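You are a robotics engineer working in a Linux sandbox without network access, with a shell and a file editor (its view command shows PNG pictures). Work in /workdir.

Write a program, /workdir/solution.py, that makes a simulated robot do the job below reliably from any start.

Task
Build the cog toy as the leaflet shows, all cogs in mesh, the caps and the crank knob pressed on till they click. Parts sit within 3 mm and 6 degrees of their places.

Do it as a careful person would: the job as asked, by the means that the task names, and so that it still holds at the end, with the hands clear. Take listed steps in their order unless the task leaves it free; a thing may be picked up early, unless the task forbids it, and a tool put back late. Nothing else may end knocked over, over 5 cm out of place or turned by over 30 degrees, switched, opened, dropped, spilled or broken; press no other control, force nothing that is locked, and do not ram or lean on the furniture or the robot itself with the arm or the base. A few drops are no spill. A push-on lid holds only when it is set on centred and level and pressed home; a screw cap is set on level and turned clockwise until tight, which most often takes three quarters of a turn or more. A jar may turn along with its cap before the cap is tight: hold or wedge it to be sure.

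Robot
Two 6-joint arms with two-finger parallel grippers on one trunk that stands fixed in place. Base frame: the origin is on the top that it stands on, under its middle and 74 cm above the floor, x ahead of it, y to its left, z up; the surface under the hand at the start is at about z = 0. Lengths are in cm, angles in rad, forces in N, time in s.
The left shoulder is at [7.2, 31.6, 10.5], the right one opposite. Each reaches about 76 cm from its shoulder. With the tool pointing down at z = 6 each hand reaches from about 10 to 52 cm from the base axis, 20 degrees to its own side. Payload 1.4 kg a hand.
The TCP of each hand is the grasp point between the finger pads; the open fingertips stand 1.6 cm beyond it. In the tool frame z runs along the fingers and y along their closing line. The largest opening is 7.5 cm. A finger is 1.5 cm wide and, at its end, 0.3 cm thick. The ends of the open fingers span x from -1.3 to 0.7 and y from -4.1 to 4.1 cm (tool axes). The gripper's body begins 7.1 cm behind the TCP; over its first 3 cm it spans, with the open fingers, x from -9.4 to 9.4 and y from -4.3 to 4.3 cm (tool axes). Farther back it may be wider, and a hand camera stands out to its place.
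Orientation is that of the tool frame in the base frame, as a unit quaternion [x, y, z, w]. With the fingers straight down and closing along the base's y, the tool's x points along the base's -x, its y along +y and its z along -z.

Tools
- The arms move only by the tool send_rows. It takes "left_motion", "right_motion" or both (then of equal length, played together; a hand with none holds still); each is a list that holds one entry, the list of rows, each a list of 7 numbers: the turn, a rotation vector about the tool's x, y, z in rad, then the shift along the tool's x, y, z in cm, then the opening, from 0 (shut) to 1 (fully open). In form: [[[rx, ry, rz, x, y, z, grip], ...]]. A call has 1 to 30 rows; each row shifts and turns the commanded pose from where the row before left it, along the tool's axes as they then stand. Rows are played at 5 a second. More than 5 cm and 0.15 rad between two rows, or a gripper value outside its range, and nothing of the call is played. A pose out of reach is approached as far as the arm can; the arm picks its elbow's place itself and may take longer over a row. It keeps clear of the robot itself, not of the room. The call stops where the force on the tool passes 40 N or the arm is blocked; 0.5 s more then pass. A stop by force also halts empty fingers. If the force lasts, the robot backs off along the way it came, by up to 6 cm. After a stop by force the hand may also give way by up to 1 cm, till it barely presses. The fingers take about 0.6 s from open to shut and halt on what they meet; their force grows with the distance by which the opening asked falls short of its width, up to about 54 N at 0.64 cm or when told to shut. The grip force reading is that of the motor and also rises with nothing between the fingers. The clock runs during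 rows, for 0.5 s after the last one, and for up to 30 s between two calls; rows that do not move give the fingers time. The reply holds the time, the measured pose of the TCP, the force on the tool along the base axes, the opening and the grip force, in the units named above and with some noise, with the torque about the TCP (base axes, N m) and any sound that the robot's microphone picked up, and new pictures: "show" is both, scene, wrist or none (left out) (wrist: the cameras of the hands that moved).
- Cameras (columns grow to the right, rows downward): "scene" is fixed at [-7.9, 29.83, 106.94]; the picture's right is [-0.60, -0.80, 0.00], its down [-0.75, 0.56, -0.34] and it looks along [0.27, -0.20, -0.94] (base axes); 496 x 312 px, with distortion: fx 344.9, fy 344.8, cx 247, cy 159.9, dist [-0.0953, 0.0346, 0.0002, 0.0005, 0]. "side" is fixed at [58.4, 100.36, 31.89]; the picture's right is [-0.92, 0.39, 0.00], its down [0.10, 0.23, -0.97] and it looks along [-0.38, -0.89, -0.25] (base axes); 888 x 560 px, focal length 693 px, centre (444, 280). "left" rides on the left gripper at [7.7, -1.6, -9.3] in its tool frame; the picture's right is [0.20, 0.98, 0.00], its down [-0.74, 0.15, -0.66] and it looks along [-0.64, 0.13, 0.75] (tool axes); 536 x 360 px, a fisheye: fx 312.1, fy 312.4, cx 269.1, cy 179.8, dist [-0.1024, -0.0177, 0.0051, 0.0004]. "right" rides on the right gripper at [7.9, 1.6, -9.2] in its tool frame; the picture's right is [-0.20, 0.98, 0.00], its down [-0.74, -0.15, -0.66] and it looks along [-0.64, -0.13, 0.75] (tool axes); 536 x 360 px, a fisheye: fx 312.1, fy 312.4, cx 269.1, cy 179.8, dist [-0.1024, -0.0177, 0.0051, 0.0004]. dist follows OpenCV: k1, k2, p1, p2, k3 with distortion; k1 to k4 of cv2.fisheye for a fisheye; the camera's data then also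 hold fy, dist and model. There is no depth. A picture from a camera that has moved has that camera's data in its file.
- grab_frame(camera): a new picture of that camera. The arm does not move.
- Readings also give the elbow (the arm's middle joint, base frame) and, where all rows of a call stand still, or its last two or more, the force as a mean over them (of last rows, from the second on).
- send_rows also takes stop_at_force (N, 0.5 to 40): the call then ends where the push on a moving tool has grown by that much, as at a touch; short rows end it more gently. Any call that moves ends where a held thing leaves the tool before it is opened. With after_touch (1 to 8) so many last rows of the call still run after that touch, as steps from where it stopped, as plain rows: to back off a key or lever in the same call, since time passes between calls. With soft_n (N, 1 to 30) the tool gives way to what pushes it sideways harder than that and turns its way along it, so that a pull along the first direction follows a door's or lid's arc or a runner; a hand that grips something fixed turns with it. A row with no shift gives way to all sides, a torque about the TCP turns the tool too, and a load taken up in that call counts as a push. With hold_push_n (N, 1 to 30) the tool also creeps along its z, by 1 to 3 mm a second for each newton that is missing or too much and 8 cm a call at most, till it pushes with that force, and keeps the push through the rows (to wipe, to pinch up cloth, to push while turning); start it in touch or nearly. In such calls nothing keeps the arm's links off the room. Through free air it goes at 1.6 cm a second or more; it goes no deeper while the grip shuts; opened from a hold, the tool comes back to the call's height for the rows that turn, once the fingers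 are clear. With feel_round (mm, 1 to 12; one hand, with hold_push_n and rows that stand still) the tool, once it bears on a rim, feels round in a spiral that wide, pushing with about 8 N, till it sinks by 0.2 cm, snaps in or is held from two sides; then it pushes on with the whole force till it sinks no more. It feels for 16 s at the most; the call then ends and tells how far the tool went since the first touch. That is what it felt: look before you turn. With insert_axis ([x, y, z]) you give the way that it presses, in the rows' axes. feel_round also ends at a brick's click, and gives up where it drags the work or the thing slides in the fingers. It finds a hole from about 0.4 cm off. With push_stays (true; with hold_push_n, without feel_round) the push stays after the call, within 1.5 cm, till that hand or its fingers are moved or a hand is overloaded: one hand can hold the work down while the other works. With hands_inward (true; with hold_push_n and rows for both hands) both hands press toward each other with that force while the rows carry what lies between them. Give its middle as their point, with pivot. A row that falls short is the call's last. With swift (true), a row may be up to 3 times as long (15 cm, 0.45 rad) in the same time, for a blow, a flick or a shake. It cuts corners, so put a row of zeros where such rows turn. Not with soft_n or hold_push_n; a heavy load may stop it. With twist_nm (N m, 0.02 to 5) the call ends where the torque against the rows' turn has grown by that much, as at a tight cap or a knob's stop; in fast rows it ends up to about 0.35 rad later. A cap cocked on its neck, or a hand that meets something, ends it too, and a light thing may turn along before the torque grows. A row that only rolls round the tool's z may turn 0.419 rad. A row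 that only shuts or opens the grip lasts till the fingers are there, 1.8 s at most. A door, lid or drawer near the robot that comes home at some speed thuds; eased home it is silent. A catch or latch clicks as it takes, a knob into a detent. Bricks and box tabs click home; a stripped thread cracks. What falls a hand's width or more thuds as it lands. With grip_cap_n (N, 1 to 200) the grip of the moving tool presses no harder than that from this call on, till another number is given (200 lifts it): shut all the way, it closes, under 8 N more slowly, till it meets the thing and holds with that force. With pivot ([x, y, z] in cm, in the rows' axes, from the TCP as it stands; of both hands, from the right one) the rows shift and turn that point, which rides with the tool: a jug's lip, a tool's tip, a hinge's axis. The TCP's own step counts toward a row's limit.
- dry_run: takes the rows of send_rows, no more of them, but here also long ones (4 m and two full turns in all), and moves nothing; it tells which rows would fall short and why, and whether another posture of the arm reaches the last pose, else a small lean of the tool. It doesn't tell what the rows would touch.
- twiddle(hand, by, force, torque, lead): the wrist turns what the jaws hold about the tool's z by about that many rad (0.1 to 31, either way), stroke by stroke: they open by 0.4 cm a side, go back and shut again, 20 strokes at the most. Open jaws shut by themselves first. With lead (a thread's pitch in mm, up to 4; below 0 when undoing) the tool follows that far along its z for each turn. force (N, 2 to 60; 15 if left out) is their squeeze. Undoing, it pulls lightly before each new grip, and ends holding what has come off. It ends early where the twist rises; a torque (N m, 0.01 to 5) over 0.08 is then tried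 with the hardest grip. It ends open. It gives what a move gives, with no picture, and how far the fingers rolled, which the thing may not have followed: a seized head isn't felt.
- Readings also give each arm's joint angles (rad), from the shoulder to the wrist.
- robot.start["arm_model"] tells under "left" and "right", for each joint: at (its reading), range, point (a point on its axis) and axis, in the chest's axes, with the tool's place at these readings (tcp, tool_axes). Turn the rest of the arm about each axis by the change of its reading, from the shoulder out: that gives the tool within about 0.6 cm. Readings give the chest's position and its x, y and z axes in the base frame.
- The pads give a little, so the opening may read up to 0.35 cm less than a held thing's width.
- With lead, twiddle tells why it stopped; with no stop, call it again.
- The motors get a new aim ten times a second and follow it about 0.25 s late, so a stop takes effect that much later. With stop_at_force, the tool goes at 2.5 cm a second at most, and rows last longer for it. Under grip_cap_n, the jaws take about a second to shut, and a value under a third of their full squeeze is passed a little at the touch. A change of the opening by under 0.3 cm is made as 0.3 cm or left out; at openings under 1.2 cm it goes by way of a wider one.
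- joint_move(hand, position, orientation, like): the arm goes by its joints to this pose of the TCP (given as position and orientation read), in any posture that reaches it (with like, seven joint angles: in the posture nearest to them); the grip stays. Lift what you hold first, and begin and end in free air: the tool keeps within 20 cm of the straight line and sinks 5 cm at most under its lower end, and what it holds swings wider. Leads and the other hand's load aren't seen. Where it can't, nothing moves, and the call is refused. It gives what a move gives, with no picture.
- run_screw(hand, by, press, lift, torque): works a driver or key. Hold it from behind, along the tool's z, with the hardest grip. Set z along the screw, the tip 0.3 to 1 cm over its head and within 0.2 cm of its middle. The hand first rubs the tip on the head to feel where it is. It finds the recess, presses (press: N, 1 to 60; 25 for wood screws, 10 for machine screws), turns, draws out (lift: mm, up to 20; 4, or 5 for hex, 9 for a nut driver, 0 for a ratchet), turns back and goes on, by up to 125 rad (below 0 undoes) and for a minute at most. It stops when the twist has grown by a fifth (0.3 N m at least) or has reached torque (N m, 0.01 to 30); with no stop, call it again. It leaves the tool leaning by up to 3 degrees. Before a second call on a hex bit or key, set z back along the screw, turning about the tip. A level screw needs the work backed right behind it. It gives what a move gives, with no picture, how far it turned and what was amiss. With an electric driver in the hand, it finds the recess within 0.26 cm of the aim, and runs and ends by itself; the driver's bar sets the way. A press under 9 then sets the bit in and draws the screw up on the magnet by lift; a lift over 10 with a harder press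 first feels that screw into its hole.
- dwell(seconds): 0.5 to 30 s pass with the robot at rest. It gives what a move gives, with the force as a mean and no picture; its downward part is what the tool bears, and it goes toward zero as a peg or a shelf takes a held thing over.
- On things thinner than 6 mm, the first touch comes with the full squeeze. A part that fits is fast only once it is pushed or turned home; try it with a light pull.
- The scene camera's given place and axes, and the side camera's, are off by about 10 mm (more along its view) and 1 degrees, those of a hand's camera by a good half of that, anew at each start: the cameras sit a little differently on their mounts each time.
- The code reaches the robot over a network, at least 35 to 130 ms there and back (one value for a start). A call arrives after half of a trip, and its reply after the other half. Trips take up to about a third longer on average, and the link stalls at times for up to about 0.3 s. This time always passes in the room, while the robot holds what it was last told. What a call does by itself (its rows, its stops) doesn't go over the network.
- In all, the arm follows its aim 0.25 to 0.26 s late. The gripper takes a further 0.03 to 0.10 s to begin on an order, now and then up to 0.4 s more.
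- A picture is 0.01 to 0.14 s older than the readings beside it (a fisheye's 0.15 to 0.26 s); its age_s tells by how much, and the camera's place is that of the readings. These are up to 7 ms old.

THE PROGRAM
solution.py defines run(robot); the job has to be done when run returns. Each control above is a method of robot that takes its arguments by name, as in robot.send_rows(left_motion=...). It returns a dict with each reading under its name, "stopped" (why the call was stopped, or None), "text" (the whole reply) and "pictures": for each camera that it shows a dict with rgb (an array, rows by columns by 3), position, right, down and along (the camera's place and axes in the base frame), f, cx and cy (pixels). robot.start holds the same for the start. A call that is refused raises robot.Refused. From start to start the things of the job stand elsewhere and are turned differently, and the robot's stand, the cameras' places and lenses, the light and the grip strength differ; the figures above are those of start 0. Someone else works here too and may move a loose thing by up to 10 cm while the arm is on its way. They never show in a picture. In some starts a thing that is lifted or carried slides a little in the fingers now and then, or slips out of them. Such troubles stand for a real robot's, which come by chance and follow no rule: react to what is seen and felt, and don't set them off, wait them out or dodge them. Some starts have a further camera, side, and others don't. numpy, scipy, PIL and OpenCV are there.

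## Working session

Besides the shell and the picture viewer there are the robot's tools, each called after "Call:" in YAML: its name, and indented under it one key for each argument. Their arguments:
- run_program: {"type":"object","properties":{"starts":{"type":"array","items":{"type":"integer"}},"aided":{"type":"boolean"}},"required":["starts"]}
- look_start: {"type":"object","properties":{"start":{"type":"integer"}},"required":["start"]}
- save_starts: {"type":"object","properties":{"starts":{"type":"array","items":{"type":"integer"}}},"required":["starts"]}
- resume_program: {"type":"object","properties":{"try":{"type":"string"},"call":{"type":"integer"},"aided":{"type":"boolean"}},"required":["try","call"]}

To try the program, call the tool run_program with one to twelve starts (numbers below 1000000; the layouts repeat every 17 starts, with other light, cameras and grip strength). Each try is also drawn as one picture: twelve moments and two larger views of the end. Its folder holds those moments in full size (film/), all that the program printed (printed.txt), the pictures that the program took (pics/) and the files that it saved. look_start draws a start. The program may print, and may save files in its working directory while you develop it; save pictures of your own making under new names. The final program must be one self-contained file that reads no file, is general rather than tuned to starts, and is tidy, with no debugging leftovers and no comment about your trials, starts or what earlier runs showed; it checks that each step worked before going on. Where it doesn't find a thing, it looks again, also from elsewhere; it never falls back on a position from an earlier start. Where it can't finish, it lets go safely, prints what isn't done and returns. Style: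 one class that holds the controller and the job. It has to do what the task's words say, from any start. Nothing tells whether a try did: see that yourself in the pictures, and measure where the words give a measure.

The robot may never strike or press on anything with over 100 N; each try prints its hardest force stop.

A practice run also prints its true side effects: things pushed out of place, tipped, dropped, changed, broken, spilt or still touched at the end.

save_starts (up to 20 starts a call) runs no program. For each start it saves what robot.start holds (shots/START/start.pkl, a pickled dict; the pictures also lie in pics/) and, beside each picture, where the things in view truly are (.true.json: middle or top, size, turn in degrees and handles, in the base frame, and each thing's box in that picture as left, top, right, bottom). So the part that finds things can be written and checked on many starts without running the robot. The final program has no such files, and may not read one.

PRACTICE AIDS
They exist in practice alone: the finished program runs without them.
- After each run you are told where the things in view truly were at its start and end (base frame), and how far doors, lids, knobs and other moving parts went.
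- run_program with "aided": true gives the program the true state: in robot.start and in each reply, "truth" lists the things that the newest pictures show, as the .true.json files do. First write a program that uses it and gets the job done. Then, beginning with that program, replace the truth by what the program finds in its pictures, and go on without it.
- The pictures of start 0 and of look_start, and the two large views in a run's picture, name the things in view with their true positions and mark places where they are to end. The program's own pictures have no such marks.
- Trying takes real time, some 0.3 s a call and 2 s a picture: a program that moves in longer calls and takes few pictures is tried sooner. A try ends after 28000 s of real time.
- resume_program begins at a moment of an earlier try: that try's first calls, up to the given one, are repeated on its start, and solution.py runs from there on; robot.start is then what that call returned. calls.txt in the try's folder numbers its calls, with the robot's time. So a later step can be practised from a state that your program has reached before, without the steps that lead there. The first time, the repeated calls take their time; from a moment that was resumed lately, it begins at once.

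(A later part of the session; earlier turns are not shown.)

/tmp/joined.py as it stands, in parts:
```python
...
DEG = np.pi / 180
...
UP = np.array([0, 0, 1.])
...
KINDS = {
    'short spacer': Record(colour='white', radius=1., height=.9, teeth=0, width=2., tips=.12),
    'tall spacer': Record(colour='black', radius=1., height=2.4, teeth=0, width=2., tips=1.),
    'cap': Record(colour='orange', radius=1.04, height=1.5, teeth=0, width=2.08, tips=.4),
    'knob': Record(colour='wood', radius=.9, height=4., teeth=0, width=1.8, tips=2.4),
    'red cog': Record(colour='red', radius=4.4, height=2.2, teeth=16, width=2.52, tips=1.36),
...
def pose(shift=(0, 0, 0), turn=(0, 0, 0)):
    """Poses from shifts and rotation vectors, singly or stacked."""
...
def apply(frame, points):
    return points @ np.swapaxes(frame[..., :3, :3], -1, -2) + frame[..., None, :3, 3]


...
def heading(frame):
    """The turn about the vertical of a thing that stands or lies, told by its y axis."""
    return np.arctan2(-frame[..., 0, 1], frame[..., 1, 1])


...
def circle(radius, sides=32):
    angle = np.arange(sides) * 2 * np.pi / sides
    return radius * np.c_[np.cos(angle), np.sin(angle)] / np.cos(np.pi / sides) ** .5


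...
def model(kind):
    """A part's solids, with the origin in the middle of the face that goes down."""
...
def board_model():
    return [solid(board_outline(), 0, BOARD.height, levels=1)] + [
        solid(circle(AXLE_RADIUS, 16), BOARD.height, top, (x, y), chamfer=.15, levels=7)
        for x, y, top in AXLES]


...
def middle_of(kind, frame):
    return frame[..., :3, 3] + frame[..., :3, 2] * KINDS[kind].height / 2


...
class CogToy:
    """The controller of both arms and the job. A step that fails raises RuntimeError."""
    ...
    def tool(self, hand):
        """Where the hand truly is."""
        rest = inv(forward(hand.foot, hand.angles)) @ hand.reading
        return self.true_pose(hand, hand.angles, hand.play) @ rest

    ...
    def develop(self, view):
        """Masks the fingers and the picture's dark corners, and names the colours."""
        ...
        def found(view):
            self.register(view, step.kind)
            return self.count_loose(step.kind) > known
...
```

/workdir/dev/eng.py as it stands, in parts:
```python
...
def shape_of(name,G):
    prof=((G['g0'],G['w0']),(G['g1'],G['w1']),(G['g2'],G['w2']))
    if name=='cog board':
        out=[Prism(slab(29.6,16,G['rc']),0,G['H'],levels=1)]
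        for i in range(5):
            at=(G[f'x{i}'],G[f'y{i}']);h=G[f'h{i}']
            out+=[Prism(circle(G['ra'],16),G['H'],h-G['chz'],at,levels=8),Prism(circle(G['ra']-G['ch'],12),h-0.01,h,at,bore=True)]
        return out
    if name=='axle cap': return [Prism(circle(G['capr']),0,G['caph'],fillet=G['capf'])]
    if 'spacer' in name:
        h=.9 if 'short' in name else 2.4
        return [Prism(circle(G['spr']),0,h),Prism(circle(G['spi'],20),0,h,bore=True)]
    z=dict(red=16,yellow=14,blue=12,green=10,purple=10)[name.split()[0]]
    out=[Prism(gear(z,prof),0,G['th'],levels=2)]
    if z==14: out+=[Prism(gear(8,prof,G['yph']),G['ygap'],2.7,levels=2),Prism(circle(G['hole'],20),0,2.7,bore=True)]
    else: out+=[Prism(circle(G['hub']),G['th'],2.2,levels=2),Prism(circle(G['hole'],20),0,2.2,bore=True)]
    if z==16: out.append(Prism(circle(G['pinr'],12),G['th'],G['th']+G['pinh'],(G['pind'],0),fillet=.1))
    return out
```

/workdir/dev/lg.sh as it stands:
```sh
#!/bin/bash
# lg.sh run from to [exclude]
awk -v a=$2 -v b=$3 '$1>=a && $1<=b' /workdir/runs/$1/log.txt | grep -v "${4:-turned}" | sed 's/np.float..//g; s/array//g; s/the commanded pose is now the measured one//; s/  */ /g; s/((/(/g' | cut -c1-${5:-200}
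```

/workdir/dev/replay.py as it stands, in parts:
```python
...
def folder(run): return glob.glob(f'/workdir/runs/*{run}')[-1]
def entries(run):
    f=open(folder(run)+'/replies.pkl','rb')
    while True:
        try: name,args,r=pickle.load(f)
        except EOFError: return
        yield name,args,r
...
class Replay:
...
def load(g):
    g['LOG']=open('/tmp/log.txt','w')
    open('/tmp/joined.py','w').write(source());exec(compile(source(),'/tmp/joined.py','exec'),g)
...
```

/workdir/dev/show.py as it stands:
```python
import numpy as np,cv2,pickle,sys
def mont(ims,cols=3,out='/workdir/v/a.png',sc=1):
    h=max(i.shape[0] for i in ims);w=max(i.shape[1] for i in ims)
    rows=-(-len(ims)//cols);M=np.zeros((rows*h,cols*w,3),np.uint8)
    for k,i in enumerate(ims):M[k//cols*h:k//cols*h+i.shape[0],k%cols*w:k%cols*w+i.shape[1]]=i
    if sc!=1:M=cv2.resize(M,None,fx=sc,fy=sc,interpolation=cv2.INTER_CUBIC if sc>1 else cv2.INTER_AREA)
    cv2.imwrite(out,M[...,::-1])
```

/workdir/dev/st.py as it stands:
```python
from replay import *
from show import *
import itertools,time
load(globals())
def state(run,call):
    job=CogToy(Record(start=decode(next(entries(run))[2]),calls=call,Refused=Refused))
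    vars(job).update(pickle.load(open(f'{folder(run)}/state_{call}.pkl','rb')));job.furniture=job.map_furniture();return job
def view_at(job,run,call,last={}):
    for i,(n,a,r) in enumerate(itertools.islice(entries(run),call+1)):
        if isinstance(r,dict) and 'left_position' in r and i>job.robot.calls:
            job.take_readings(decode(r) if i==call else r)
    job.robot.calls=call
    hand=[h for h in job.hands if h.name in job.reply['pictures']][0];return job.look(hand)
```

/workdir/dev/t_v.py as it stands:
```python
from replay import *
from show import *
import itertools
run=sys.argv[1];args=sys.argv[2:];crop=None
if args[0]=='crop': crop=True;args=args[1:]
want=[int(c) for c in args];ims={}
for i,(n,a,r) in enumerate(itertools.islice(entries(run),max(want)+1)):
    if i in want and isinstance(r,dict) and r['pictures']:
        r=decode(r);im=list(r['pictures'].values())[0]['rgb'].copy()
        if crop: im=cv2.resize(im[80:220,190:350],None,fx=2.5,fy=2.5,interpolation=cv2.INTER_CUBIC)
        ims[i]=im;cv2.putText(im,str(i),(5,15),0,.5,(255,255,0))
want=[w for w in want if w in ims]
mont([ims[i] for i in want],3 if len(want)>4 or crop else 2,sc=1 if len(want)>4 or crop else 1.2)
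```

```bash
cd /workdir/dev; nproc; free -g | head -2; df -h /workdir | tail -1; cat > harvest.py <<'EOF'
# replays a run with its own solution.py and dumps the state before chosen methods
import os
os.environ['OMP_NUM_THREADS']='1';os.environ['OPENBLAS_NUM_THREADS']='1'
from replay import *
import copy,io,contextlib
cv2.setNumThreads(1)
run=sys.argv[1]
src=open(folder(run)+'/solution.py').read().split('import pickle as _pickle')[0]
g={'LOG':open('/dev/null','w'),'__name__':'sol'};exec(compile(src,'sol','exec'),g)
C=g['CogToy'];out=[]
def hook(name):
    old=getattr(C,name)
    def new(self,view,*a):
        st={k:v for k,v in vars(self).items() if k not in('robot','models','furniture','reply','sightings')}
        v=copy.copy(view);v.rgb=cv2.imencode('.png',np.uint8(view.rgb))[1];v.clear=v.labels=None
        blob=pickle.dumps((st,v,a))
        r=old(self,view,*a)
        out.append(dict(name=name,run=run,call=self.robot.calls,blob=blob,truth=self.reply.get('truth'),result=r if name=='locate_board' else None))
        return r
    setattr(C,name,new)
for n in('measure_held','measure_loose','locate_board','register'):hook(n)
R=Replay(run);R.checkpoint=lambda job:None
try:
    with contextlib.redirect_stdout(io.StringIO()):C(R).run()
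except End:pass
os.makedirs('/workdir/dev/hv',exist_ok=True);pickle.dump(out,open(f'/workdir/dev/hv/{run}.pkl','wb'));print(run,R.calls,len(out))
EOF
time (ls ../runs | grep '^01[24]_' | xargs -P $(nproc) -n1 python harvest.py)
```

```text
2
               total        used        free      shared  buff/cache   available
Mem:               3           0           3           0           0           3
/dev/vda        252G  2.7G   79G   4% /
012_start4 250 86
012_start3 449 132
012_start9 249 84
014_start0 361 92
014_start10 334 89
014_start1 668 142
014_start12 359 92
014_start11 663 87
014_start13 220 66
014_start14 402 107
014_start2 107 38
014_start5 512 119
014_start6 371 93
014_start7 398 100
014_start8 539 132
real	3m0.347s
user	5m32.353s
sys	0m4.166s
```

```bash
cd /workdir/dev; cat > hs.py <<'EOF'
import os
os.environ['OMP_NUM_THREADS']='1';os.environ['OPENBLAS_NUM_THREADS']='1'
from replay import *
from show import *
import itertools,time
load(globals())
MODELS={**{kind: model(kind) for kind in KINDS}, 'board': board_model()}
def samples(name,pat='*'):
    for f in sorted(glob.glob(f'/workdir/dev/hv/{pat}.pkl')):
        for s in pickle.load(open(f,'rb')):
            if s['name']==name: yield s
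def opened(s,dev=True):
    st,v,a=pickle.loads(s['blob'])
    job=CogToy.__new__(CogToy);vars(job).update(st);job.models=MODELS;job.sightings=[];job.robot=Record(calls=s['call'],Refused=Refused)
    v.rgb=np.float32(cv2.imdecode(v.rgb,1))
    if dev: job.develop(v)
    return job,v,a
def draw(view,found,box=(80,220,190,350),sc=2.5,text=''):
    r0,r1,c0,c1=box
    im=cv2.resize(np.uint8(view.rgb)[r0:r1,c0:c1],None,fx=sc,fy=sc,interpolation=cv2.INTER_CUBIC)
    if found:
        for p,a in zip(found.pixels,found.agree): cv2.circle(im,tuple(np.int32((p-(c0,r0)+.5)*sc)),1,(0,255,0) if a>.5 else (255,0,0),-1)
    cv2.putText(im,text,(3,12),0,.42,(255,255,0));return im
NAMES={'cap':'axle cap','knob':'knob'}
EOF
cat > t_h1.py <<'EOF'
from hs import *
n=0
for s in samples('measure_held','014_start0'):
    job,v,(part,)=opened(s,False)
    m=middle_of(part.kind,part.pose)
    t=min(s['truth'],key=lambda t:norm(np.array(t['centre'])-m))
    b=[t for t in s['truth'] if 'board' in t['name']]
    print(s['call'],part.kind,m,t['name'],t['centre'],t['tilt'],[(x['centre'],x['yaw']) for x in b],job.board.pose[:3,3],heading(job.board.pose)/DEG)
EOF
python t_h1.py
```

```text
53 short spacer [29.58 23.92  8.21] short spacer [29.0, 24.2, 8.0] 1 [([30.8, 21.1, 3.7], -82.0)] [31.63 20.89  0.  ] -83.22665930689764
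72 short spacer [34.71 20.57  7.62] short spacer [34.0, 20.9, 7.4] 1 [([30.8, 21.1, 3.7], -82.0)] [31.61 20.9   0.  ] -83.20572019465126
87 short spacer [31.73 15.71  7.41] short spacer [31.0, 16.0, 7.3] 0 [([30.8, 21.1, 3.7], -82.0)] [31.6 20.9  0. ] -83.20090762324597
105 short spacer [35.59 11.27  7.76] short spacer [34.8, 11.5, 8.1] 1 [([30.8, 21.1, 3.7], -82.0)] [31.61 20.9   0.  ] -83.17632233237372
122 tall spacer [31.2  29.68  9.85] tall spacer [30.3, 30.0, 9.8] 0 [([30.8, 21.1, 3.7], -82.0)] [31.6  20.85  0.  ] -83.28249436021474
137 green cog [34.42 20.69  8.11] green cog [33.8, 21.1, 8.1] 1 [([30.8, 21.1, 3.7], -82.0)] [31.59 20.84  0.  ] -83.27023444049762
153 yellow cog [29.67 23.79  9.01] yellow cog [29.0, 24.1, 8.9] 0 [([30.8, 21.1, 3.7], -82.0)] [31.59 20.84  0.  ] -83.2679769428674
173 blue cog [31.82 15.63  8.1 ] blue cog [31.2, 16.0, 8.1] 0 [([30.8, 21.1, 3.7], -82.0)] [31.59 20.85  0.  ] -83.27027414888491
191 purple cog [35.4  11.34  7.59] purple cog [34.7, 11.6, 7.7] 2 [([30.8, 21.1, 3.7], -82.0)] [31.59 20.86  0.  ] -83.24825681303204
211 red cog [31.16 29.67  9.55] red cog [30.4, 30.1, 9.5] 0 [([30.8, 21.1, 3.7], -82.0)] [31.59 20.82  0.  ] -83.30097313761034
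228 cap [31.18 29.71  9.37] axle cap [30.3, 30.1, 9.4] 0 [([30.8, 21.1, 3.7], -82.0)] [31.59 20.83  0.  ] -83.30380722625007
245 cap [29.36 24.02  8.32] axle cap [28.4, 24.4, 8.3] 0 [([30.8, 21.1, 3.7], -82.0)] [31.59 20.83  0.  ] -83.31592236385293
263 cap [34.43 20.6   7.82] axle cap [33.6, 21.0, 7.8] 0 [([30.9, 21.1, 3.7], -83.0)] [31.6  20.82  0.  ] -83.32832449831409
280 cap [31.81 15.6   7.83] axle cap [31.1, 16.0, 7.8] 1 [([30.9, 21.1, 3.7], -83.0)] [31.6  20.82  0.  ] -83.3282176241517
301 cap [35.26 11.11  7.14] axle cap [34.5, 11.6, 7.2] 1 [([30.9, 21.1, 3.7], -83.0)] [31.6  20.83  0.  ] -83.32858809701335
318 knob [15.16 -5.99  4.6 ] purple cog [34.7, 11.7, 4.0] 0 [([30.9, 21.1, 3.7], -83.0)] [31.58 20.85  0.  ] -83.30329787613344
331 knob [15.16  4.55  6.19] axle cap [31.2, 16.0, 5.9] 0 [([30.9, 21.1, 3.7], -83.0)] [31.58 20.85  0.  ] -83.30295218533392
349 knob [33.57 31.    9.31] axle cap [30.5, 30.0, 7.4] 0 [([30.9, 21.1, 3.7], -83.0)] [31.58 20.85  0.  ] -83.30295183843675
```

```bash
cd /workdir/dev; cat > t_h1.py <<'EOF'
from hs import *
def true_middle(s,job,part):
    b=[t for t in s['truth'] if 'board' in t['name']]
    name={'cap':'axle cap'}.get(part.kind,part.kind)
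    ts=[t for t in s['truth'] if name in t['name']]
    if not b or not ts: return None
    T=job.board.pose@inv(pose((*b[0]['centre'][:2],0),b[0]['yaw']*DEG*UP))
    m=middle_of(part.kind,part.pose)
    c=[apply(T,np.array([t['centre']]))[0] for t in ts];i=np.argmin([norm(x-m) for x in c])
    return (c[i],ts[i]['tilt']) if norm(c[i]-m)<2.5 else None
if __name__=='__main__':
  last=None
  for s in samples('measure_held'):
    job,v,(part,)=opened(s,False)
    t=true_middle(s,job,part)
    if t is None: continue
    d=(t[0]-middle_of(part.kind,part.pose))@job.tool(v.hand)[:3,:3]
    tilt=np.arccos(min(1,abs(part.pose[2,2])))/DEG
    if norm(d)>.38 or abs(tilt-t[1])>3: print(s['run'][4:],s['call'],part.kind,d,'tilt',round(tilt),t[1])
EOF
python t_h1.py | awk '!(/start14/ && $2>115)' | head -70
```

```text
start4 68 short spacer [-0.27 -0.14  0.27] tilt 0 0
start9 57 short spacer [ 0.41 -0.54 -0.1 ] tilt 0 0
start9 59 short spacer [ 0.54 -0.43 -0.04] tilt 0 2
start9 76 short spacer [-0.09  0.37  0.17] tilt 1 1
start0 53 short spacer [-0.29  0.16  0.21] tilt 0 1
start0 105 short spacer [-0.09  0.07 -0.37] tilt 1 1
start1 53 short spacer [-0.25 -0.15  0.3 ] tilt 0 1
start1 68 short spacer [-0.28 -0.1   0.34] tilt 0 0
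start1 84 short spacer [-0.44 -0.05  0.37] tilt 0 1
start1 101 short spacer [-0.42 -0.04  0.17] tilt 0 0
start1 209 purple cog [-0.24 -0.19  0.31] tilt 0 1
start1 303 cap [-0.26 -0.19  0.24] tilt 0 1
start1 307 cap [-0.28  0.2   0.35] tilt 0 9
start12 140 green cog [ 0.1  -0.31 -0.34] tilt 2 2
start14 69 short spacer [-0.28 -0.04  0.26] tilt 0 0
start14 103 short spacer [-0.32  0.1   0.29] tilt 0 0
start14 112 short spacer [ 0.75  0.12 -0.51] tilt 0 20
start2 75 short spacer [ 0.2  -0.1   0.12] tilt 0 17
start2 82 short spacer [ 0.16 -0.15 -0.05] tilt 0 16
start2 90 short spacer [ 0.16  0.01 -0.15] tilt 0 15
start2 98 short spacer [ 0.25 -0.09 -0.22] tilt 1 16
start5 134 short spacer [-0.15  0.11  0.27] tilt 1 7
start5 141 short spacer [-0.12  0.03  0.2 ] tilt 1 13
start5 152 short spacer [-0.39 -0.1   0.36] tilt 1 11
start5 185 tall spacer [ 0.57  0.18 -0.4 ] tilt 18 161
start5 200 tall spacer [-0.05  0.2  -0.13] tilt 1 179
start5 220 green cog [-0.38 -0.05 -0.09] tilt 0 0
start5 291 purple cog [-0.42  0.16 -0.03] tilt 0 1
start7 355 cap [ 0.29 -0.01 -0.38] tilt 0 0
start8 53 short spacer [-0.11  0.4  -0.04] tilt 0 0
start8 429 cap [ 0.27 -0.37  0.05] tilt 1 1
```

```bash
cd /workdir/dev; ./lg.sh 014_start2 60 107 "turned\|glide" 180; ./lg.sh 014_start5 100 205 "turned\|glide" 180 | grep -v "board 0\|travel" | head -50
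```

```text
64 board 0.84 316 [-0.07 -0.04 0.01 0. 0. 0. ] [0.01 0.01 0.02]
64 check (0.83), 60, ([-0.05, -0.04, -0.1 , 0. , -0. , 0. ]))
64 == short spacer 2 free ([37.23, 36.82, 0.08]), 'upright', (0.1)) left board tilts 5 0
65 travel right [ 19.43 -43.42 14. ] way 1 rows 19 1.46 1.2
67 travel left [37.38 36.98 5.29] way 1 rows 7 1.53 1.2
68 hover (0.62), 73, ([-0.03, 0.02, 0.12, -0.06, 0.22, -0. ]), ([0.08, 0.03, 0.15])) [ 1. -1.]
71 gripped 1.98
72 == short spacer 2 held ([36.99, 36.83, 2.94]), 'upright', (0.1)) left board tilts 18 0
73 travel left [24.06 -1.69 9.69] way 1 rows 13 0.74 0.48
75 held [(0.66), 49, ([ 0.03, 0.07, 0.08, 0. , -0.01, -0. ])), (0.69), 49, ([-0.04, 0.08, 0.16, 0. , -0.01, -0. ]))]
75 board 0.92 279 [ 0.13 0.06 0.05 0. -0. 0. ] [0.01 0.01 0.01]
82 held [(0.63), 49, ([-0.05, 0.01, 0.11, 0. , -0.01, 0. ])), (0.6), 50, ([-0.12, 0.02, 0.22, 0. , 0.04, -0. ]))]
82 board 0.92 268 [0.01 0.07 0.03 0. 0. 0. ] [0.01 0.01 0.01]
90 held [(0.68), 49, ([-0.05, 0. , 0.05, -0. , 0.01, -0. ])), (0.7), 50, ([-0.12, 0.01, 0.14, -0. , 0. , -0. ]))]
90 board 0.9 279 [-0.08 0.03 0.03 0. 0. 0. ] [0.01 0.01 0.01]
98 held [(0.66), 50, ([-0.06, 0.02, 0.04, 0. , -0.02, 0. ])), (0.66), 51, ([-0.11, 0.03, 0.11, 0. , -0.03, 0. ]))]
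98 board 0.92 282 [-0.03 0.04 0.03 0. 0. 0. ] [0.01 0.01 0.01]
105 board 0.86 351 [-0.06 0.02 0.01 0. 0. 0. ] [0.01 0.01 0.01]
105 check (0.67), 60, ([-0.01, 0.1 , 0.14, -0. , -0. , 0. ]))
105 TROUBLE no hand can take the short spacer
105 TROUBLE no hand can take the short spacer
105 TROUBLE no hand can take the short spacer
105 TROUBLE no hand can take the short spacer
105 TROUBLE no hand can take the short spacer
105 TROUBLE no hand can take the short spacer
105 TROUBLE no hand can take the short spacer
105 TROUBLE no hand can take the short spacer
105 TROUBLE no hand can take the short spacer
105 TROUBLE no hand can take the short spacer
105 TROUBLE no hand can take the short spacer
105 TROUBLE no hand can take the short spacer
105 TROUBLE no hand can take the short spacer
105 TROUBLE no hand can take the short spacer
105 TROUBLE no hand can take the short spacer
105 TROUBLE no hand can take the short spacer
105 TROUBLE no hand can take the short spacer
105 TROUBLE no hand can take the short spacer
105 TROUBLE no hand can take the short spacer
105 TROUBLE no hand can take the short spacer
105 TROUBLE no hand can take the short spacer
105 TROUBLE no hand can take the short spacer
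105 TROUBLE no hand can take the short spacer
105 TROUBLE no hand can take the short spacer
105 TROUBLE no hand can take the short spacer
105 TROUBLE no hand can take the short spacer
105 TROUBLE no hand can take the short spacer
105 TROUBLE no hand can take the short spacer
105 TROUBLE no hand can take the short spacer
105 TROUBLE no hand can take the short spacer
105 TROUBLE no hand can take the short spacer
105 TROUBLE no hand can take the short spacer
105 TROUBLE no hand can take the short spacer
105 TROUBLE no hand can take the short spacer
105 TROUBLE no hand can take the short spacer
105 TROUBLE no hand can take the short spacer
105 TROUBLE no hand can take the short spacer
105 TROUBLE no hand can take the short spacer
105 TROUBLE no hand can take the short spacer
105 TROUBLE no hand can take the short spacer
106 travel left [19.43 43.46 14. ] way 1 rows 18 1.63 1.2
102 gripped 1.96
103 == short spacer 4 held ([35.14, 34.97, 3.14]), 'upright', (2.1)) left [16.5 -3. 0. ] tilts 1 1
106 held [(0.64), 44, ([-0. , 0.05, 0.02, -0. , 0.01, 0. ])), (0.68), 44, ([ 0.03, 0.04, 0. , -0. , 0.03, 0. ]))]
110 == short spacer 4 free ([16.55, -2.84, 0. ]), 'upright', (0.0)) right board tilts 0 0
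114 hover (0.74), 73, ([ 0.1 , -0.13, 0.14, 0. , -0. , -0. ]), ([0.02, 0.04, 0.07])) [ 4. -4.]
117 gripped 1.96
118 == short spacer 4 held ([16.54, -3.15, 3.27]), 'upright', (0.0)) right board tilts 1 0
121 REPLY {'stopped': 'stopped in row 9 (right hand): the held thing left the tool; '} opening 0.0
122 TROUBLE the short spacer slipped out of the fingers
122 == search short spacer
124 new short spacer [ 28.53 -10.53 2.6 ] upright 0.94 True
124 == short spacer 4 free ([ 28.55, -10.52, 2.15]), 'upright', (0.7)) right board tilts 13 10
126 hover (0.66), 73, ([-0.02, -0.13, 0.16, -0.09, 0.16, -0. ]), ([0.11, 0.08, 0.14])) [ 1. -1.]
129 gripped 1.93
130 == short spacer 4 held ([ 28.63, -10.62, 5.3 ]), 'upright', (0.4)) right board tilts 3 10
134 held [(0.5), 47, ([ 0.03, 0.06, 0.03, 0. , 0.12, -0. ])), (0.56), 48, ([-0.56, -0.05, 0.48, -0. , 0.35, -0. ]))]
139 REPLY {'the right tool went since the first touch': [-0.09, 0.05, -0.02]} opening 1.93
139 felt [-0.06 0.11 4.28]
141 held [(0.72), 46, ([-0.12, -0.01, -0.08, -0. , -0.03, 0. ])), (0.53), 49, ([-0.71, -0.03, 0.48, -0. , 0.21, 0. ]))]
147 REPLY {'stopped': 'stopped in row 5 (right hand): it sank and bears again, or is held from two sides; ', 'the right tool went since the first touch': [-0.2, -0.2, -1.11]} openi
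148 felt [-0.12 -0.1 3.33]
152 held [(0.63), 49, ([ 0.05, -0.01, -0. , -0. , 0.01, 0. ])), (0.5), 48, ([-0.56, -0.05, 0.59, -0. , 0.28, 0. ]))]
159 check (0.68), 61, ([ 0.01, -0.05, -0.02, 0. , -0. , 0. ]))
159 == tall spacer 0 free ([ 7.67, -7.82, 0.05]), 'upright', (0.6)) right board tilts 10 10
162 hover (0.75), 73, ([-0.05, 0.04, -0.03, 0. , -0. , 0. ]), ([0.03, 0.05, 0.07])) [ 3. -3.]
166 gripped 1.96
167 == tall spacer 0 held ([ 7.61, -8.13, 3.12]), 'upright', (0.4)) right board tilts 10 10
169 REPLY {'stopped': 'stopped in row 5 (right hand): the held thing left the tool; '} opening 0.0
170 TROUBLE the tall spacer slipped out of the fingers
170 == search tall spacer
174 new tall spacer [12.77 -6.37 0.93] lying 0.94 False
174 == tall spacer 0 free ([12.23, -7.44, 0.93]), 'lying', (8.3)) right [22.32 8.69 0.3 ] tilts 25 47
179 hover (0.64), 73, ([ 0.13, 0.01, 0.03, -0. , -0. , -0.01]), ([0.02, 0.01, 0.07])) [ 0. -0.]
182 gripped 1.96
183 == tall spacer 0 held ([12.22, -7.59, 4.1 ]), 'lying', (6.9)) right [22.32 8.69 0.3 ] tilts 25 47
185 held [(0.77), 60, ([ 0.1 , 0.05, -0.03, 0. , 0. , -0. ])), (0.76), 60, ([ 0.13, 0.05, -0.08, 0. , 0.01, -0. ]))]
189 == tall spacer 0 free ([22.7, 9.1, 0. ]), 'upright', (0.6)) left board tilts 10 10
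193 hover (0.86), 73, ([-0.53, -0.72, 0.04, -0. , -0. , -0. ]), ([0.03, 0.05, 0.07])) [ 0. -0.]
196 gripped 1.96
197 == tall spacer 0 held ([21.89, 8.3 , 3.07]), 'upright', (0.5)) left board tilts 10 10
200 held [(0.88), 50, ([-0.07, 0.06, -0.02, 0. , -0.03, 0. ])), (0.9), 51, ([-0.08, 0.05, -0.04, -0. , -0.04, -0. ]))]
```

```bash
cd /workdir/dev; cat ../src/m_dry.py; python - <<'EOF'
import pickle
d=pickle.load(open('/workdir/runs/013_start3/dry.pkl','rb'))
print(type(d),len(d));print(d[0]);print(d[-1])
EOF
grep -h "dry" ../runs/014_start11/log.txt | sort | uniq -c | sort -rn | head -5 | cut -c1-500; ./lg.sh 014_start13 195 222 "turned\|glide" 180 | uniq | head -30
```

```text
def run(robot):
    job = CogToy(Recorder(robot))
    fresh = job.hands
    restore(job, '/workdir/runs/012_start3/state_274.pkl')
    job.take_readings(robot.start)
    hand = job.hands[0]
    hand.grip = 0.
    for force in (10, 14, 18, 24, 30):
        down = [float(each) for each in -job.tool(hand)[2, :3]]
        before = job.tool(hand)
        try:
            job.play_rows(hand, still=8, hold_push_n=force, insert_axis=down)
        except robot.Refused as e:
            print('refused', e)
            job.play_rows(hand, still=8, hold_push_n=force)
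        print(force, job.reply['time'], job.reply.get('heard'), job.reply['stopped'], gap(job.tool(hand), before), job.reply['left_force'], hand.held.pose[:3, 3])
        if job.clicks > 5 or job.reply.get('heard'):
            break
    job.play_rows(hand, still=3)
    print('after', job.reply['left_force'], hand.held.pose[:3, 3])
    job.let_go(hand, 4, still=3, show='wrist')
    print([t for t in job.reply.get('truth', []) if 'red' in t['name'] or 'knob' in t['name']])
    for hand in job.hands:
        job.travel(hand, job.stance(hand, -90, 19), True)
    out, rng, t0 = [], np.random.default_rng(0), _time.time()
    while _time.time() - t0 < 700 and len(out) < 4000:
        hand = job.hands[rng.integers(2)]
        own = rng.random() < .5
        bearing = rng.uniform(-110, 110) * DEG
        spot = (hand.foot if own else 0) + rng.uniform(6.5, 17 if own else 20) * np.array([np.cos(bearing), np.sin(bearing), 0]) + UP * (.5 + 9 * rng.random() ** 2)
        tool = pose(spot) @ about('z', rng.uniform(0, 6.3)) @ about('x', rng.choice([0, 0, -.25, .25])) @ about('y', np.pi - rng.uniform(-28, 50) * DEG) @ pose(-PAD)
        q = inverse(hand.foot, tool)
        if job.leeway(hand, q) < .02:
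            continue
        grip = rng.choice([.28, .5, .5, .85])
        folded = job.angles_for(hand, job.stance(hand, 0))
        poses = np.array([hand.reading, forward(hand.foot, np.r_[-hand.side * .8, folded[1:]]), forward(hand.foot, np.r_[0, folded[1:]]), tool])
        steps = np.roll(gap(inv(poses[:-1]) @ poses[1:], np.eye(4)), 3, 1)
        r = robot.dry_run(**{hand.name + '_motion': [[[*map(float, s), float(grip)] for s in steps]]})
        out.append((hand.name, own, tool, grip, r['text']))
        if len(out) == 1: print(r)
    print(len(out))
    _pickle.dump(out, open('dry.pkl', 'wb'))
<class 'list'> 2651
('right', True, array([[ -0.85445281,   0.49217737,   0.16634852,   4.6153047 ],
       [  0.40887306,   0.83459734,  -0.36914782, -36.16943314],
       [ -0.32052024,  -0.24740396,  -0.91436211,   7.52983438],
       [  0.        ,   0.        ,   0.        ,   1.        ]]), np.float64(0.85), "right hand would fall short: row 3 (row 3: the arm would meet the robot's body; short by 11.2 cm and 0.297 rad; no clear posture reaches the last pose from here)")
('left', False, array([[ 0.95344954, -0.14488341, -0.26446695, 12.0155409 ],
       [-0.13961211, -0.98944873,  0.03872548,  8.79779664],
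       [-0.26728717,  0.        , -0.96361692,  9.32509538],
       [ 0.        ,  0.        ,  0.        ,  1.        ]]), np.float64(0.5), 'left hand would fall short: row 3 (row 3: joint 4, 6 at its end (1 is at the shoulder); short by 12.5 cm and 1.484 rad; another posture of the arm reaches the last pose)')
      1 663   dry 13 right hand would fall short: row 11 (row 11: the arm would meet the robot's body; short by 1.2 cm and 0.035 rad; another posture of the arm reaches the last pose)
      1 662   dry 10 right hand would fall short: row 9 (row 9: the arm would meet the robot's body; short by 1.3 cm and 0.052 rad; another posture of the arm reaches the last pose)
      1 661   dry 10 right hand would fall short: row 8 (row 8: the arm would meet the robot's body; short by 1.3 cm and 0.052 rad; another posture of the arm reaches the last pose)
      1 660   dry 9 right hand would fall short: row 7 (row 7: the arm would meet the robot's body; short by 1.2 cm and 0.052 rad; another posture of the arm reaches the last pose)
      1 659   dry 9 right hand would fall short: row 8 (row 8: the arm would meet the robot's body; short by 1.3 cm and 0.052 rad; another posture of the arm reaches the last pose)
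196 board 0.81 827 [ 0.03 -0.08 -0.02 -0. -0. 0. ] [0.01 0.01 0.02]
196 check (0.77), 169, ([-0.02, 0.02, 0.05, -0. , 0. , -0. ]))
196 == purple cog 4 free ([ 15.84, -14.85, 0. ]), 'upright', (0.5)) left board tilts 10 10
197 travel left [ 15.83 -14.73 6.56] way 1 rows 7 2.83 1.2
198 hover (0.79), 160, ([ 0.06, -0.09, 0.11, -0. , 0. , -0. ]), ([0.01, 0.04, 0.05])) [0. 0.]
201 gripped 2.44
202 == purple cog 4 held ([ 15.87, -14.75, 3.27]), 'upright', (0.4)) left board tilts 10 10
204 travel left [38.11 2.44 10.83] way 2 rows 10 1.66 1.14
206 held [(0.84), 110, ([ 0.05, 0.07, -0.14, -0. , -0. , -0. ])), (0.82), 110, ([ 0.09, 0.06, -0.19, -0. , 0. , -0. ]))]
206 board 0.82 281 [-0.07 -0.04 -0.06 0. 0. 0. ] [0.02 0.03 0.04]
214 board 0.84 415 [-0.04 -0.03 -0.01 0. -0. -0. ] [0.02 0.02 0.03]
214 check (0.79), 149, ([-0.01, -0.01, 0.04, -0. , -0. , 0. ]))
214 == red cog 0 free ([ 26.06, -28.42, 0. ]), 'upright', (0.3)) right board tilts 0 0
215 travel left [19.45 43.45 14. ] way 1 rows 18 3.3 1.2
217 travel right [ 26.13 -28.4 6.46] way 1 rows 9 2.86 1.2
218 hover (0.23), 236, ([-0.4 , -0.1 , -0.04, -0. , 0. , -0.11]), ([0.03, 0.01, 0.06])) [0.93 0.07]
218 new red cog [ 26.47 -33.67 0.11] inverted 0.84 True
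218 TROUBLE no hand can take the red cog
219 travel right [ 19.45 -43.43 14. ] way 1 rows 9 3.32 1.2
```

```bash
cd /workdir/dev; python t_v.py 014_start13 217 218; ./lg.sh 014_start8 50 400 "turned\|glide" 150 | grep -B6 -A3 TROUBLE | head -70
```

```text
77 travel left [34.35 -5.12 9.49] way 1 rows 7 1.02 0.64
79 held [(0.63), 46, ([-0.09, 0.03, 0.07, 0. , 0.02, 0. ])), (0.72), 47, ([-0.02, 0.03, -0.04, -0. , 0.03, 0. ]))]
79 board 0.41 296 [ 0.17 0.97 -0.46 0.01 0. 0.01] [0.02 0.02 0.03]
80 travel left [27.21 2.75 12.25] way 1 rows 4 0.94 0.19
82 travel left [28.36 -6.23 10. ] way 1 rows 13 3.91 1.2
84 travel left [34.42 -2.73 10. ] way 1 rows 25 1.5 1.2
85 TROUBLE the board was not where it had been
85 == short spacer 2 held ([34.69, -2.47, 8.08]), 'upright', (0.6)) left board tilts 0 11
86 travel left [37.58 -3.32 9.54] way 1 rows 11 1.66 1.2
88 held [(0.59), 46, ([-0.04, -0.04, 0.11, -0. , 0.01, 0. ])), (0.67), 46, ([-0.17, -0.02, 0.29, -0. , 0.01, 0. ]))]
--
106 travel right [34.66 -8.18 9.46] way 1 rows 17 1.39 0.96
108 held [(0.7), 47, ([0.1 , 0.01, 0.11, 0. , 0.02, 0. ])), (0.71), 46, ([ 0.12, 0.01, 0.11, 0. , 0.04, -0. ]))]
108 board 0.44 318 [-0.34 -0.4 -0.46 -0.01 0. 0. ] [0.02 0.02 0.03]
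109 travel right [27.48 -7.07 12.25] way 1 rows 6 1.47 1.06
111 travel right [36.46 -5.93 10. ] way 1 rows 13 2.39 1.2
113 travel right [32.96 0.14 10. ] way 1 rows 25 1.57 1.2
114 TROUBLE the board was not where it had been
114 == short spacer 3 held ([32.92, 0.4 , 7.86]), 'upright', (0.0)) right board tilts 0 1
115 travel right [31.13 -9.7 9.57] way 1 rows 13 1.66 1.2
117 held [(0.69), 46, ([ 0.04, -0.06, -0.04, -0. , 0.01, -0. ])), (0.5), 49, ([-0.28, -0.06, 0.29, -0. , 0.24, -0. ]))]
--
170 travel left [32. 4.38 11.92] way 2 rows 14 1.66 0.85
172 held [(0.75), 48, ([-0.13, -0.02, 0.09, -0.01, 0.02, 0. ])), (0.91), 48, ([-0.11, -0.03, 0. , -0.01, -0.03, 0. ]))]
172 board 0.38 210 [-0.2 -0.04 0.05 0. 0. -0.02] [0.02 0.03 0.04]
173 travel left [27.17 2.79 12.25] way 1 rows 9 1.08 0.89
175 travel left [28.31 -6.19 10. ] way 1 rows 13 4.15 1.2
178 travel left [34.38 -2.69 10. ] way 2 rows 26 1.37 1.2
179 TROUBLE the board was not where it had been
179 == tall spacer 0 held ([34.35, -2.67, 7.13]), 'upright', (0.4)) left board tilts 0 2
181 travel left [34.95 6.01 11.92] way 2 rows 28 1.66 1.2
183 held [(0.81), 48, ([ 0.01, 0.11, -0.1 , 0. , -0. , -0. ])), (0.7), 48, ([ 0.18, 0.07, -0.44, -0. , -0.07, -0. ]))]
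--
203 travel right [37.62 -3.4 10.65] way 2 rows 14 1.66 0.74
205 held [(0.73), 120, ([-0.14, -0.1 , -0.01, 0.01, 0. , 0. ])), (0.72), 119, ([-0.14, -0.1 , 0. , 0.01, 0. , 0. ]))]
205 board 0.38 204 [-0.01 -0.06 -0.25 0. 0. 0.01] [0.02 0.03 0.04]
206 travel right [27.44 -7.09 12.25] way 1 rows 12 1.36 1.08
208 travel right [ 38.86 -10.15 12.25] way 1 rows 13 2.73 1.2
210 travel right [32.23 1.33 14. ] way 1 rows 25 2.91 1.2
211 TROUBLE the board was not where it had been
211 == green cog 2 held ([32.47, 1.2 , 11.18]), 'upright', (0.2)) right board tilts 0 1
212 travel right [34.17 -4.94 10.64] way 1 rows 7 1.66 1.2
214 held [(0.71), 120, ([ 0.06, -0.03, -0.01, 0. , -0. , -0. ])), (0.73), 121, ([ 0.06, -0.03, -0.04, 0. , -0.01, 0. ]))]
--
234 travel left [29.51 -1.19 11.33] way 3 rows 18 1.66 1.0
236 held [(0.75), 174, ([-0.05, -0.03, -0.09, -0. , 0. , 0.01])), (0.77), 172, ([-0.04, -0.03, -0.11, -0. , 0. , 0.01]))]
236 board 0.4 407 [-0.04 -0.02 -0.08 0. 0. -0. ] [0.02 0.03 0.04]
238 travel left [27.16 2.77 12.25] way 2 rows 12 1.67 0.9
241 travel left [26.17 -7.45 8.75] way 2 rows 14 2.74 1.2
244 travel left [27.16 2.77 12.25] way 2 rows 14 3.43 1.2
245 TROUBLE the board was not where it had been
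245 == yellow cog 1 held ([27.37, 1.77, 9.34]), 'upright', (0.4)) left board tilts 15 0
246 travel left [32.65 0.24 11.24] way 1 rows 15 1.66 1.2
248 held [(0.8), 172, ([ 0.02, 0.12, -0.02, -0. , 0.01, -0. ])), (0.79), 170, ([ 0.02, 0.12, -0.02, -0. , 0.01, -0. ]))]
--
284 travel right [ 37.85 -12.66 10.74] way 1 rows 5 0.74 0.56
286 held [(0.78), 113, ([ 0.01, 0.03, -0.09, -0. , -0.03, 0.01])), (0.81), 113, ([ 0.02, 0.03, -0.14, -0. , -0.04, 0.01]))]
286 board 0.44 394 [ 0.04 0.06 -0.01 0. 0. 0. ] [0.02 0.03 0.04]
287 travel right [27.39 -7.14 12.25] way 1 rows 7 1.51 1.2
289 travel right [ 38.81 -10.2 12.25] way 1 rows 13 2.58 1.2
291 travel right [32.18 1.28 14. ] way 1 rows 25 2.85 1.2
292 TROUBLE the board was not where it had been
292 == purple cog 4 held ([32.39, 1.09, 11.07]), 'upright', (0.1)) right board tilts 0 2
293 travel right [ 34.26 -14.25 10.64] way 1 rows 14 1.66 1.2
295 held [(0.79), 114, ([-0. , -0.07, -0.01, -0. , -0.01, 0. ])), (0.8), 113, ([-0.01, -0.08, 0.03, 0. , 0. , 0. ]))]
--
331 travel left [32.18 4.42 11.09] way 1 rows 7 1.18 0.68
333 held [(0.84), 19, ([ 0.01, 0.07, 0.05, 0. , 0. , -0. ])), (0.89), 19, ([ 0.01, 0.07, 0.12, 0. , 0.08, -0. ]))]
333 board 0.43 830 [ 0.27 0.26 -0.04 0.01 -0. 0.01] [0.02 0.02 0.03]
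334 travel left [27.14 2.77 12.25] way 1 rows 11 1.01 0.79
```

View /workdir/v/a.png

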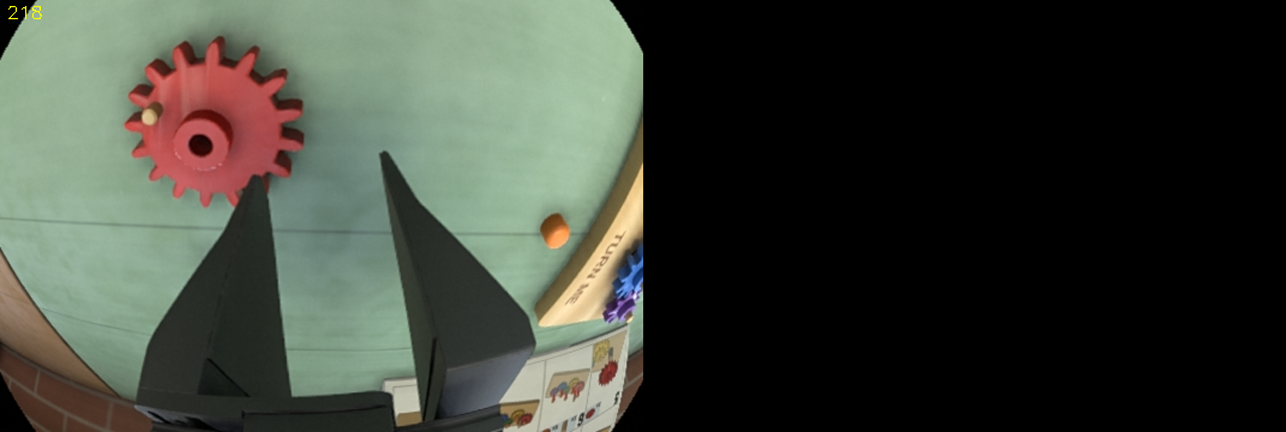

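```bash
cd /workdir/dev; cat > t_mv.py <<'EOF'
from replay import *
for run in sys.argv[1:]:
    last={};print(run)
    for i,(n,a,r) in enumerate(entries(run)):
        if isinstance(r,dict):
            for t in r.get('truth',[]):
                if 'board' in t['name']:
                    c=np.r_[t['centre'][:2],t['yaw']/10]
                    if 'b' not in last or np.linalg.norm(c-last['b'])>.35: print('  ',i,round(r.get('time',0)),t['centre'],t['yaw']);last['b']=c
EOF
python t_mv.py $(ls ../runs | grep '^014_'); ./lg.sh 014_start8 0 78 "turned\|glide\|travel" 150 | head -50
```

```text
014_start0
   0 0 [30.8, 21.1, 3.7] -82.0
014_start1
   0 0 [26.5, -12.8, 3.7] -92.0
014_start10
   0 0 [33.0, -13.5, 3.7] -179.0
014_start11
   0 0 [27.3, -11.8, 3.7] -93.0
014_start12
   0 0 [28.7, 16.2, 3.7] -90.0
014_start13
   0 0 [29.2, -0.2, 3.7] -7.0
014_start14
   0 0 [24.6, -16.0, 3.7] -86.0
014_start2
   0 0 [22.9, -0.6, 3.7] -103.0
014_start5
   0 0 [33.1, -11.7, 3.7] -92.0
014_start6
   0 0 [37.0, -15.9, 3.7] -45.0
014_start7
   0 0 [26.2, -1.2, 3.7] -179.0
014_start8
   0 0 [29.3, -8.5, 3.7] -91.0
   30 40 [32.5, -5.0, 3.7] -91.0
   428 671 [32.8, -5.2, 3.7] -91.0
44 table [[-12.0, 51.0], [-8.0, -75.0], [78.0, -72.0], [74.0, 53.0]]
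44 leaflet 1.9193811416625977 [ 52. -10.5] 4.0
44 new short spacer [37.89 24.11 0.46] upright 0.87 False
44 new short spacer [45.43 13.22 0.46] upright 0.93 False
44 new tall spacer [36.87 15.73 1.17] upright 0.96 False
44 new blue cog [24.82 32.01 1.1 ] upright 0.93 False
44 new cap [47.19 23.45 0.72] upright 1.0 False
44 new yellow cog [21.68 17.36 1.44] upright 0.77 False
44 new cap [17.72 9.54 0.73] upright 1.0 False
44 new short spacer [ 53.23 -27.31 0.51] upright 0.76 False
44 new cap [ 45.51 -14.53 0.69] upright 1.0 False
44 new cap [9.17 2.38 0.71] upright 1.0 False
44 new purple cog [ 50.31 -22.87 1.14] upright 0.92 False
44 new yellow cog [20.92 15.56 1.35] upright 0.79 False
44 new cap [ 41.16 -36.34 0.74] upright 1.0 False
44 new knob [ 27.85 -42.8 0.78] lying 0.83 False
44 new green cog [ 39.87 -43.49 1.04] upright 0.95 False
44 new short spacer [ 38.45 -27.49 0.48] upright 0.94 False
44 new purple cog [ 46.37 -26.73 1.07] upright 0.93 False
44 new short spacer [ 19.54 -30.35 0.56] upright 0.86 False
44 new short spacer [43.07 10.26 0.35] upright 0.78 False
44 new red cog [ 30.36 -31. 1.07] upright 0.82 False
44 new cap [ 42.55 -18.29 0.73] upright 0.89 False
44 new cap [14.9 6.05 0.72] upright 1.0 False
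44 gone cap [ 45.51 -14.53 0.69]
44 new cap [ 6.08 -1.09 0.72] upright 1.0 False
44 gone short spacer [ 19.69 -30.8 0.46]
44 new short spacer [ 18.53 -29.71 0.48] upright 0.85 False
44 double yellow cog [21.42 16.23 0. ] 0.7870494
44 survey [('short spacer', 'upright', [38.7, 24.7], 6.3), ('short spacer', 'upright', [46.5, 13.8], 2.8), ('tall spacer', 'upright', [38.0, 16.2], 3.
44 == short spacer 1 free ([ 39.35, -27.37, 0. ]), 'upright', (0.1)) right board tilts 0 0
46 hover (0.77), 72, ([-0.24, -0.45, 0.14, -0. , -0. , -0. ]), ([0.03, 0.01, 0.07])) [ 5. -5.]
49 gripped 1.97
50 == short spacer 1 held ([ 38.8 , -27.59, 2.89]), 'upright', (0.2)) right board tilts 1 0
53 held [(0.91), 48, ([ 0.01, 0.04, -0.12, 0.01, -0.04, -0. ])), (0.93), 48, ([ 0. , 0.04, -0.13, 0.01, -0.06, -0. ]))]
53 board 0.9 142 [ 0.38 -0.03 0.04 -0. -0. -0. ] [0.01 0.01 0.02]
58 REPLY {'the right tool went since the first touch': [-0.07, 0.0, -0.01]} opening 1.97
58 felt [0.08 0.37 4.42]
60 held [(0.87), 47, ([ 0.02, -0.03, -0.05, 0. , -0.01, -0. ])), (0.81), 48, ([ 0.01, -0.04, -0.02, 0. , 0. , 0. ]))]
60 board 0.92 149 [ 0.07 -0.08 0.05 -0. 0. -0. ] [0.01 0.01 0.02]
66 board 0.8 219 [-0.02 -0.07 -0.01 -0. 0. -0. ] [0.01 0.01 0.02]
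66 check (0.57), 59, ([-0.03, -0.09, -0.05, 0. , -0. , 0. ]))
66 == short spacer 2 free ([38.67, 24.75, 0. ]), 'upright', (0.6)) left board tilts 10 10
70 hover (0.36), 73, ([ 0.2 , 0.32, -0. , 0. , -0. , 0. ]), ([0.06, 0.01, 0.08])) [ 7. -7.]
70 gone short spacer [43.75 10.45 0.45]
70 new short spacer [38.74 23.68 0.57] upright 0.84 False
70 == short spacer 2 free ([46.46, 12.93, 0. ]), 'upright', (0.7)) left board tilts 10 10
72 hover (0.82), 73, ([ 0.38, 0.08, 0.09, -0. , -0. , 0. ]), ([0.01, 0.05, 0.07])) [ 4. -4.]
75 gripped 1.97
76 == short spacer 2 held ([46.82, 12.79, 2.85]), 'upright', (0.5)) left board tilts 10 10
```

```bash
cd /workdir/dev; cat > t_cal.py <<'EOF'
from st import *
import re
for run in sorted(os.path.basename(f) for f in glob.glob('/workdir/runs/01[24]_*')):
    cs=sorted(int(re.findall(r'(\d+)\.pkl',f)[0]) for f in glob.glob(folder(run)+'/state_*.pkl'))
    j=pickle.load(open(f'{folder(run)}/state_{cs[-1]}.pkl','rb'))
    print(run[:12].ljust(12),np.round(j['errors'][:,0]/DEG,1).ravel(),np.round(j['stand'][:3],1),np.round(j['stand'][3:]/DEG,1))
EOF
sed -i '1i import os' t_cal.py; python t_cal.py; cat t_sur.py
```

```text
012_start3   [-0.8  0.4  0.6 -3.5 -0.6 -1.  -0.2  1.   0.6 -2.2  1.6 -1.9] [-0.   0.   0.3] [-0.3 -1.4 -0. ]
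012_start4   [-0.6  0.4 -0.1 -0.9 -3.   0.1 -0.1  0.1 -0.2 -1.5 -2.1 -0.1] [0.  0.  0.2] [-0.  -1.   0.1]
012_start9   [-1.6 -1.3 -0.3 -2.8 -0.9 -3.2 -2.  -0.8  0.   0.1 -1.1 -0. ] [-0.  -0.  -0.3] [-0.2 -0.6  0. ]
014_start0   [-0.9  0.  -0.5 -1.8 -0.6 -1.6 -0.8  0.5 -0.5 -0.3 -0.4 -0.8] [ 0.  -0.   0.1] [-0.1 -0.7 -0. ]
014_start1   [ 2.3  1.2 -0.5  3.6  0.8  1.3  2.9  0.7 -0.6 -1.2  2.1 -1.3] [ 0.  0. -0.] [-0.  -0.9 -0.2]
014_start10  [-0.2 -0.6 -0.1 -0.6 -0.8  1.4 -0.4 -0.  -0.1 -0.8 -1.5  1.9] [ 0.   0.  -0.3] [-0.1 -1.  -0. ]
014_start11  [-1.   1.2 -0.7  1.2 -1.3 -1.3 -0.3  0.6 -0.1  2.3  0.2 -0.8] [-0. -0. -0.] [ 0.1 -1.1  0.1]
014_start12  [ 0.4  0.1 -0.   2.8  2.1 -3.2 -0.6 -0.8  0.1  3.6 -0.6 -1.2] [ 0.  -0.  -0.4] [ 0.3 -0.8 -0. ]
014_start13  [ 2.8  0.1  0.1  4.6  2.5  2.8  2.  -0.2 -0.3 -0.3  0.  -1.3] [-0.   0.  -0.1] [ 0.  -0.6  0. ]
014_start14  [-0.6 -0.3  0.8 -0.7  2.2 -1.  -1.2  0.2 -0.9  3.2  0.4 -1. ] [ 0.   0.  -0.1] [ 0.3 -0.9 -0. ]
014_start2   [-0.7  0.5 -0.   3.  -2.3 -0.4 -1.3  0.4  0.4  2.5 -3.4  1.8] [ 0. -0. -0.] [-0.1 -1.  -0. ]
014_start5   [ 1.4  0.3  0.1  1.   1.1  4.8  0.6  0.5 -0.5 -1.1 -0.9 -0.2] [-0.  -0.  -0.2] [ 0.  -1.1 -0. ]
014_start6   [ 0.2 -0.4 -0.1 -0.9  2.8 -2.2 -0.9  0.6 -0.5  1.3  0.3 -3.9] [-0.  -0.  -0.2] [-0.  -1.   0.1]
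014_start7   [ 1.6 -0.2  0.7  3.  -0.6 -2.2  2.4 -0.4  0.3  0.1  2.7  2.4] [ 0. -0. -0.] [ 0.2 -0.6  0.1]
014_start8   [ 5.4  0.  -0.3  1.2  2.2 -1.3  2.1  0.1 -0.7  1.1  0.9 -2.1] [-0.  -0.  -0.1] [ 0.2 -0.6  0.1]
from replay import *
from show import *
import time
load(globals())
def report(job,start,verbose=True):
    T=truth(start);name=lambda t:t['name'].replace('axle ','').replace('crank ','')
    b=[t for t in T if t['name']=='cog board'][0]
    A=[(middle_of(p.kind,p.pose)[:2],t['centre'][:2]) for p in job.parts for t in T if name(t)==p.kind and norm(middle_of(p.kind,p.pose)[:2]-t['centre'][:2])<3.5 and p.looks>1]
    P,Q=np.array(A).transpose(1,0,2);zp=(P-P.mean(0))@[1,1j];zq=(Q-Q.mean(0))@[1,1j];k=(zp*zq.conj()).sum()/(abs(zq)**2).sum();print('scale',round(abs(k),4),end=' ');k/=abs(k)
    for t in T:
        z=(np.array(t['centre'][:2])-Q.mean(0))@[1,1j]*k+P.mean(0)@[1,1j];t['centre']=np.array([z.real,z.imag]);t['yaw']+=np.angle(k)/DEG
    errs=[]
    print('board err',job.board.pose[:2,3]-b['centre'][:2],round(np.degrees(wrap(heading(job.board.pose)-b['yaw']*DEG)),1),'n',sum(s.mark is job.board for s in job.sightings),'of',len(job.sightings),'leaf',None if job.leaflet is None else (job.leaflet[:2,3],round(heading(job.leaflet)/DEG)))
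    print(' stand',job.stand[:3],job.stand[3:]/DEG)
    for h in job.hands:e=job.errors[h.index];print(' ',e[0]/DEG,e[1,:3],e[1,3:]/DEG,e[2]/DEG,e[3]/DEG,job.fingertip_terms(h)[2]*.7)
    z=[(m**2).sum() for c,r,m in job.sighting_terms([s.mark for s in job.sightings])];print(' chi2',np.percentile(z,[25,50,75,95]))
    for p in job.parts:
        c=middle_of(p.kind,p.pose);d=[(norm(c[:2]-t['centre'][:2]),i) for i,t in enumerate(T) if name(t)==p.kind]
        e=c[:2]-T[min(d)[1]]['centre'][:2] if d else None
        if e is not None and norm(e)<1:errs.append(norm(e))
        if verbose or e is None or norm(e)>1:print('  ',p.kind,posture(p.pose),c[:2],e,round(p.looks,1),round(float(p.votes[0]-np.sort(p.votes)[-2 if p.kind!='yellow cog' else -3]),2),d and round(wrap(heading(p.pose)/DEG-T[min(d)[1]]['yaw'],{'red cog':360,'yellow cog':180,'knob':360}.get(p.kind,360/(KINDS[p.kind].teeth or 3600))),1))
    print(' missing',[(name(t),t['centre']) for t in T if t['name']!='cog board' and not any(p.kind==name(t) and norm(middle_of(p.kind,p.pose)[:2]-t['centre'][:2])<1 for p in job.parts)],len(job.parts),'err',np.median(errs).round(2),np.max(errs).round(2))
if __name__=='__main__':
  ims=[]
  for run in sys.argv[1:]:
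    job=CogToy(Replay(run));t=time.time()
    if run<'012':job.park=lambda h:job.play_rows(h,[],1)
    if run<'014':job.reaches=lambda *a:True
    pass;views=job.survey();print(run,round(time.time()-t,1),'s')
    report(job,int(run.split('start')[1]),len(sys.argv)==2)
    im=np.dstack([from_above(views,0,'wood'),from_above(views,0,'table'),from_above(views,0,'white')]);im=np.uint8(im*255);cv2.polylines(im,[np.int32((job.table-MAP_CORNER)*2)],True,(255,255,0))
    if job.leaflet is not None:
        P=apply(job.leaflet,np.array([[0,-18,0],[0,18,0],[16,18,0],[16,-18,0.]]));cv2.polylines(im,[np.int32((P[:,:2]-MAP_CORNER)*2)],True,(255,255,255))
    ims.append(im)
  mont(ims,6,sc=1.15)
```

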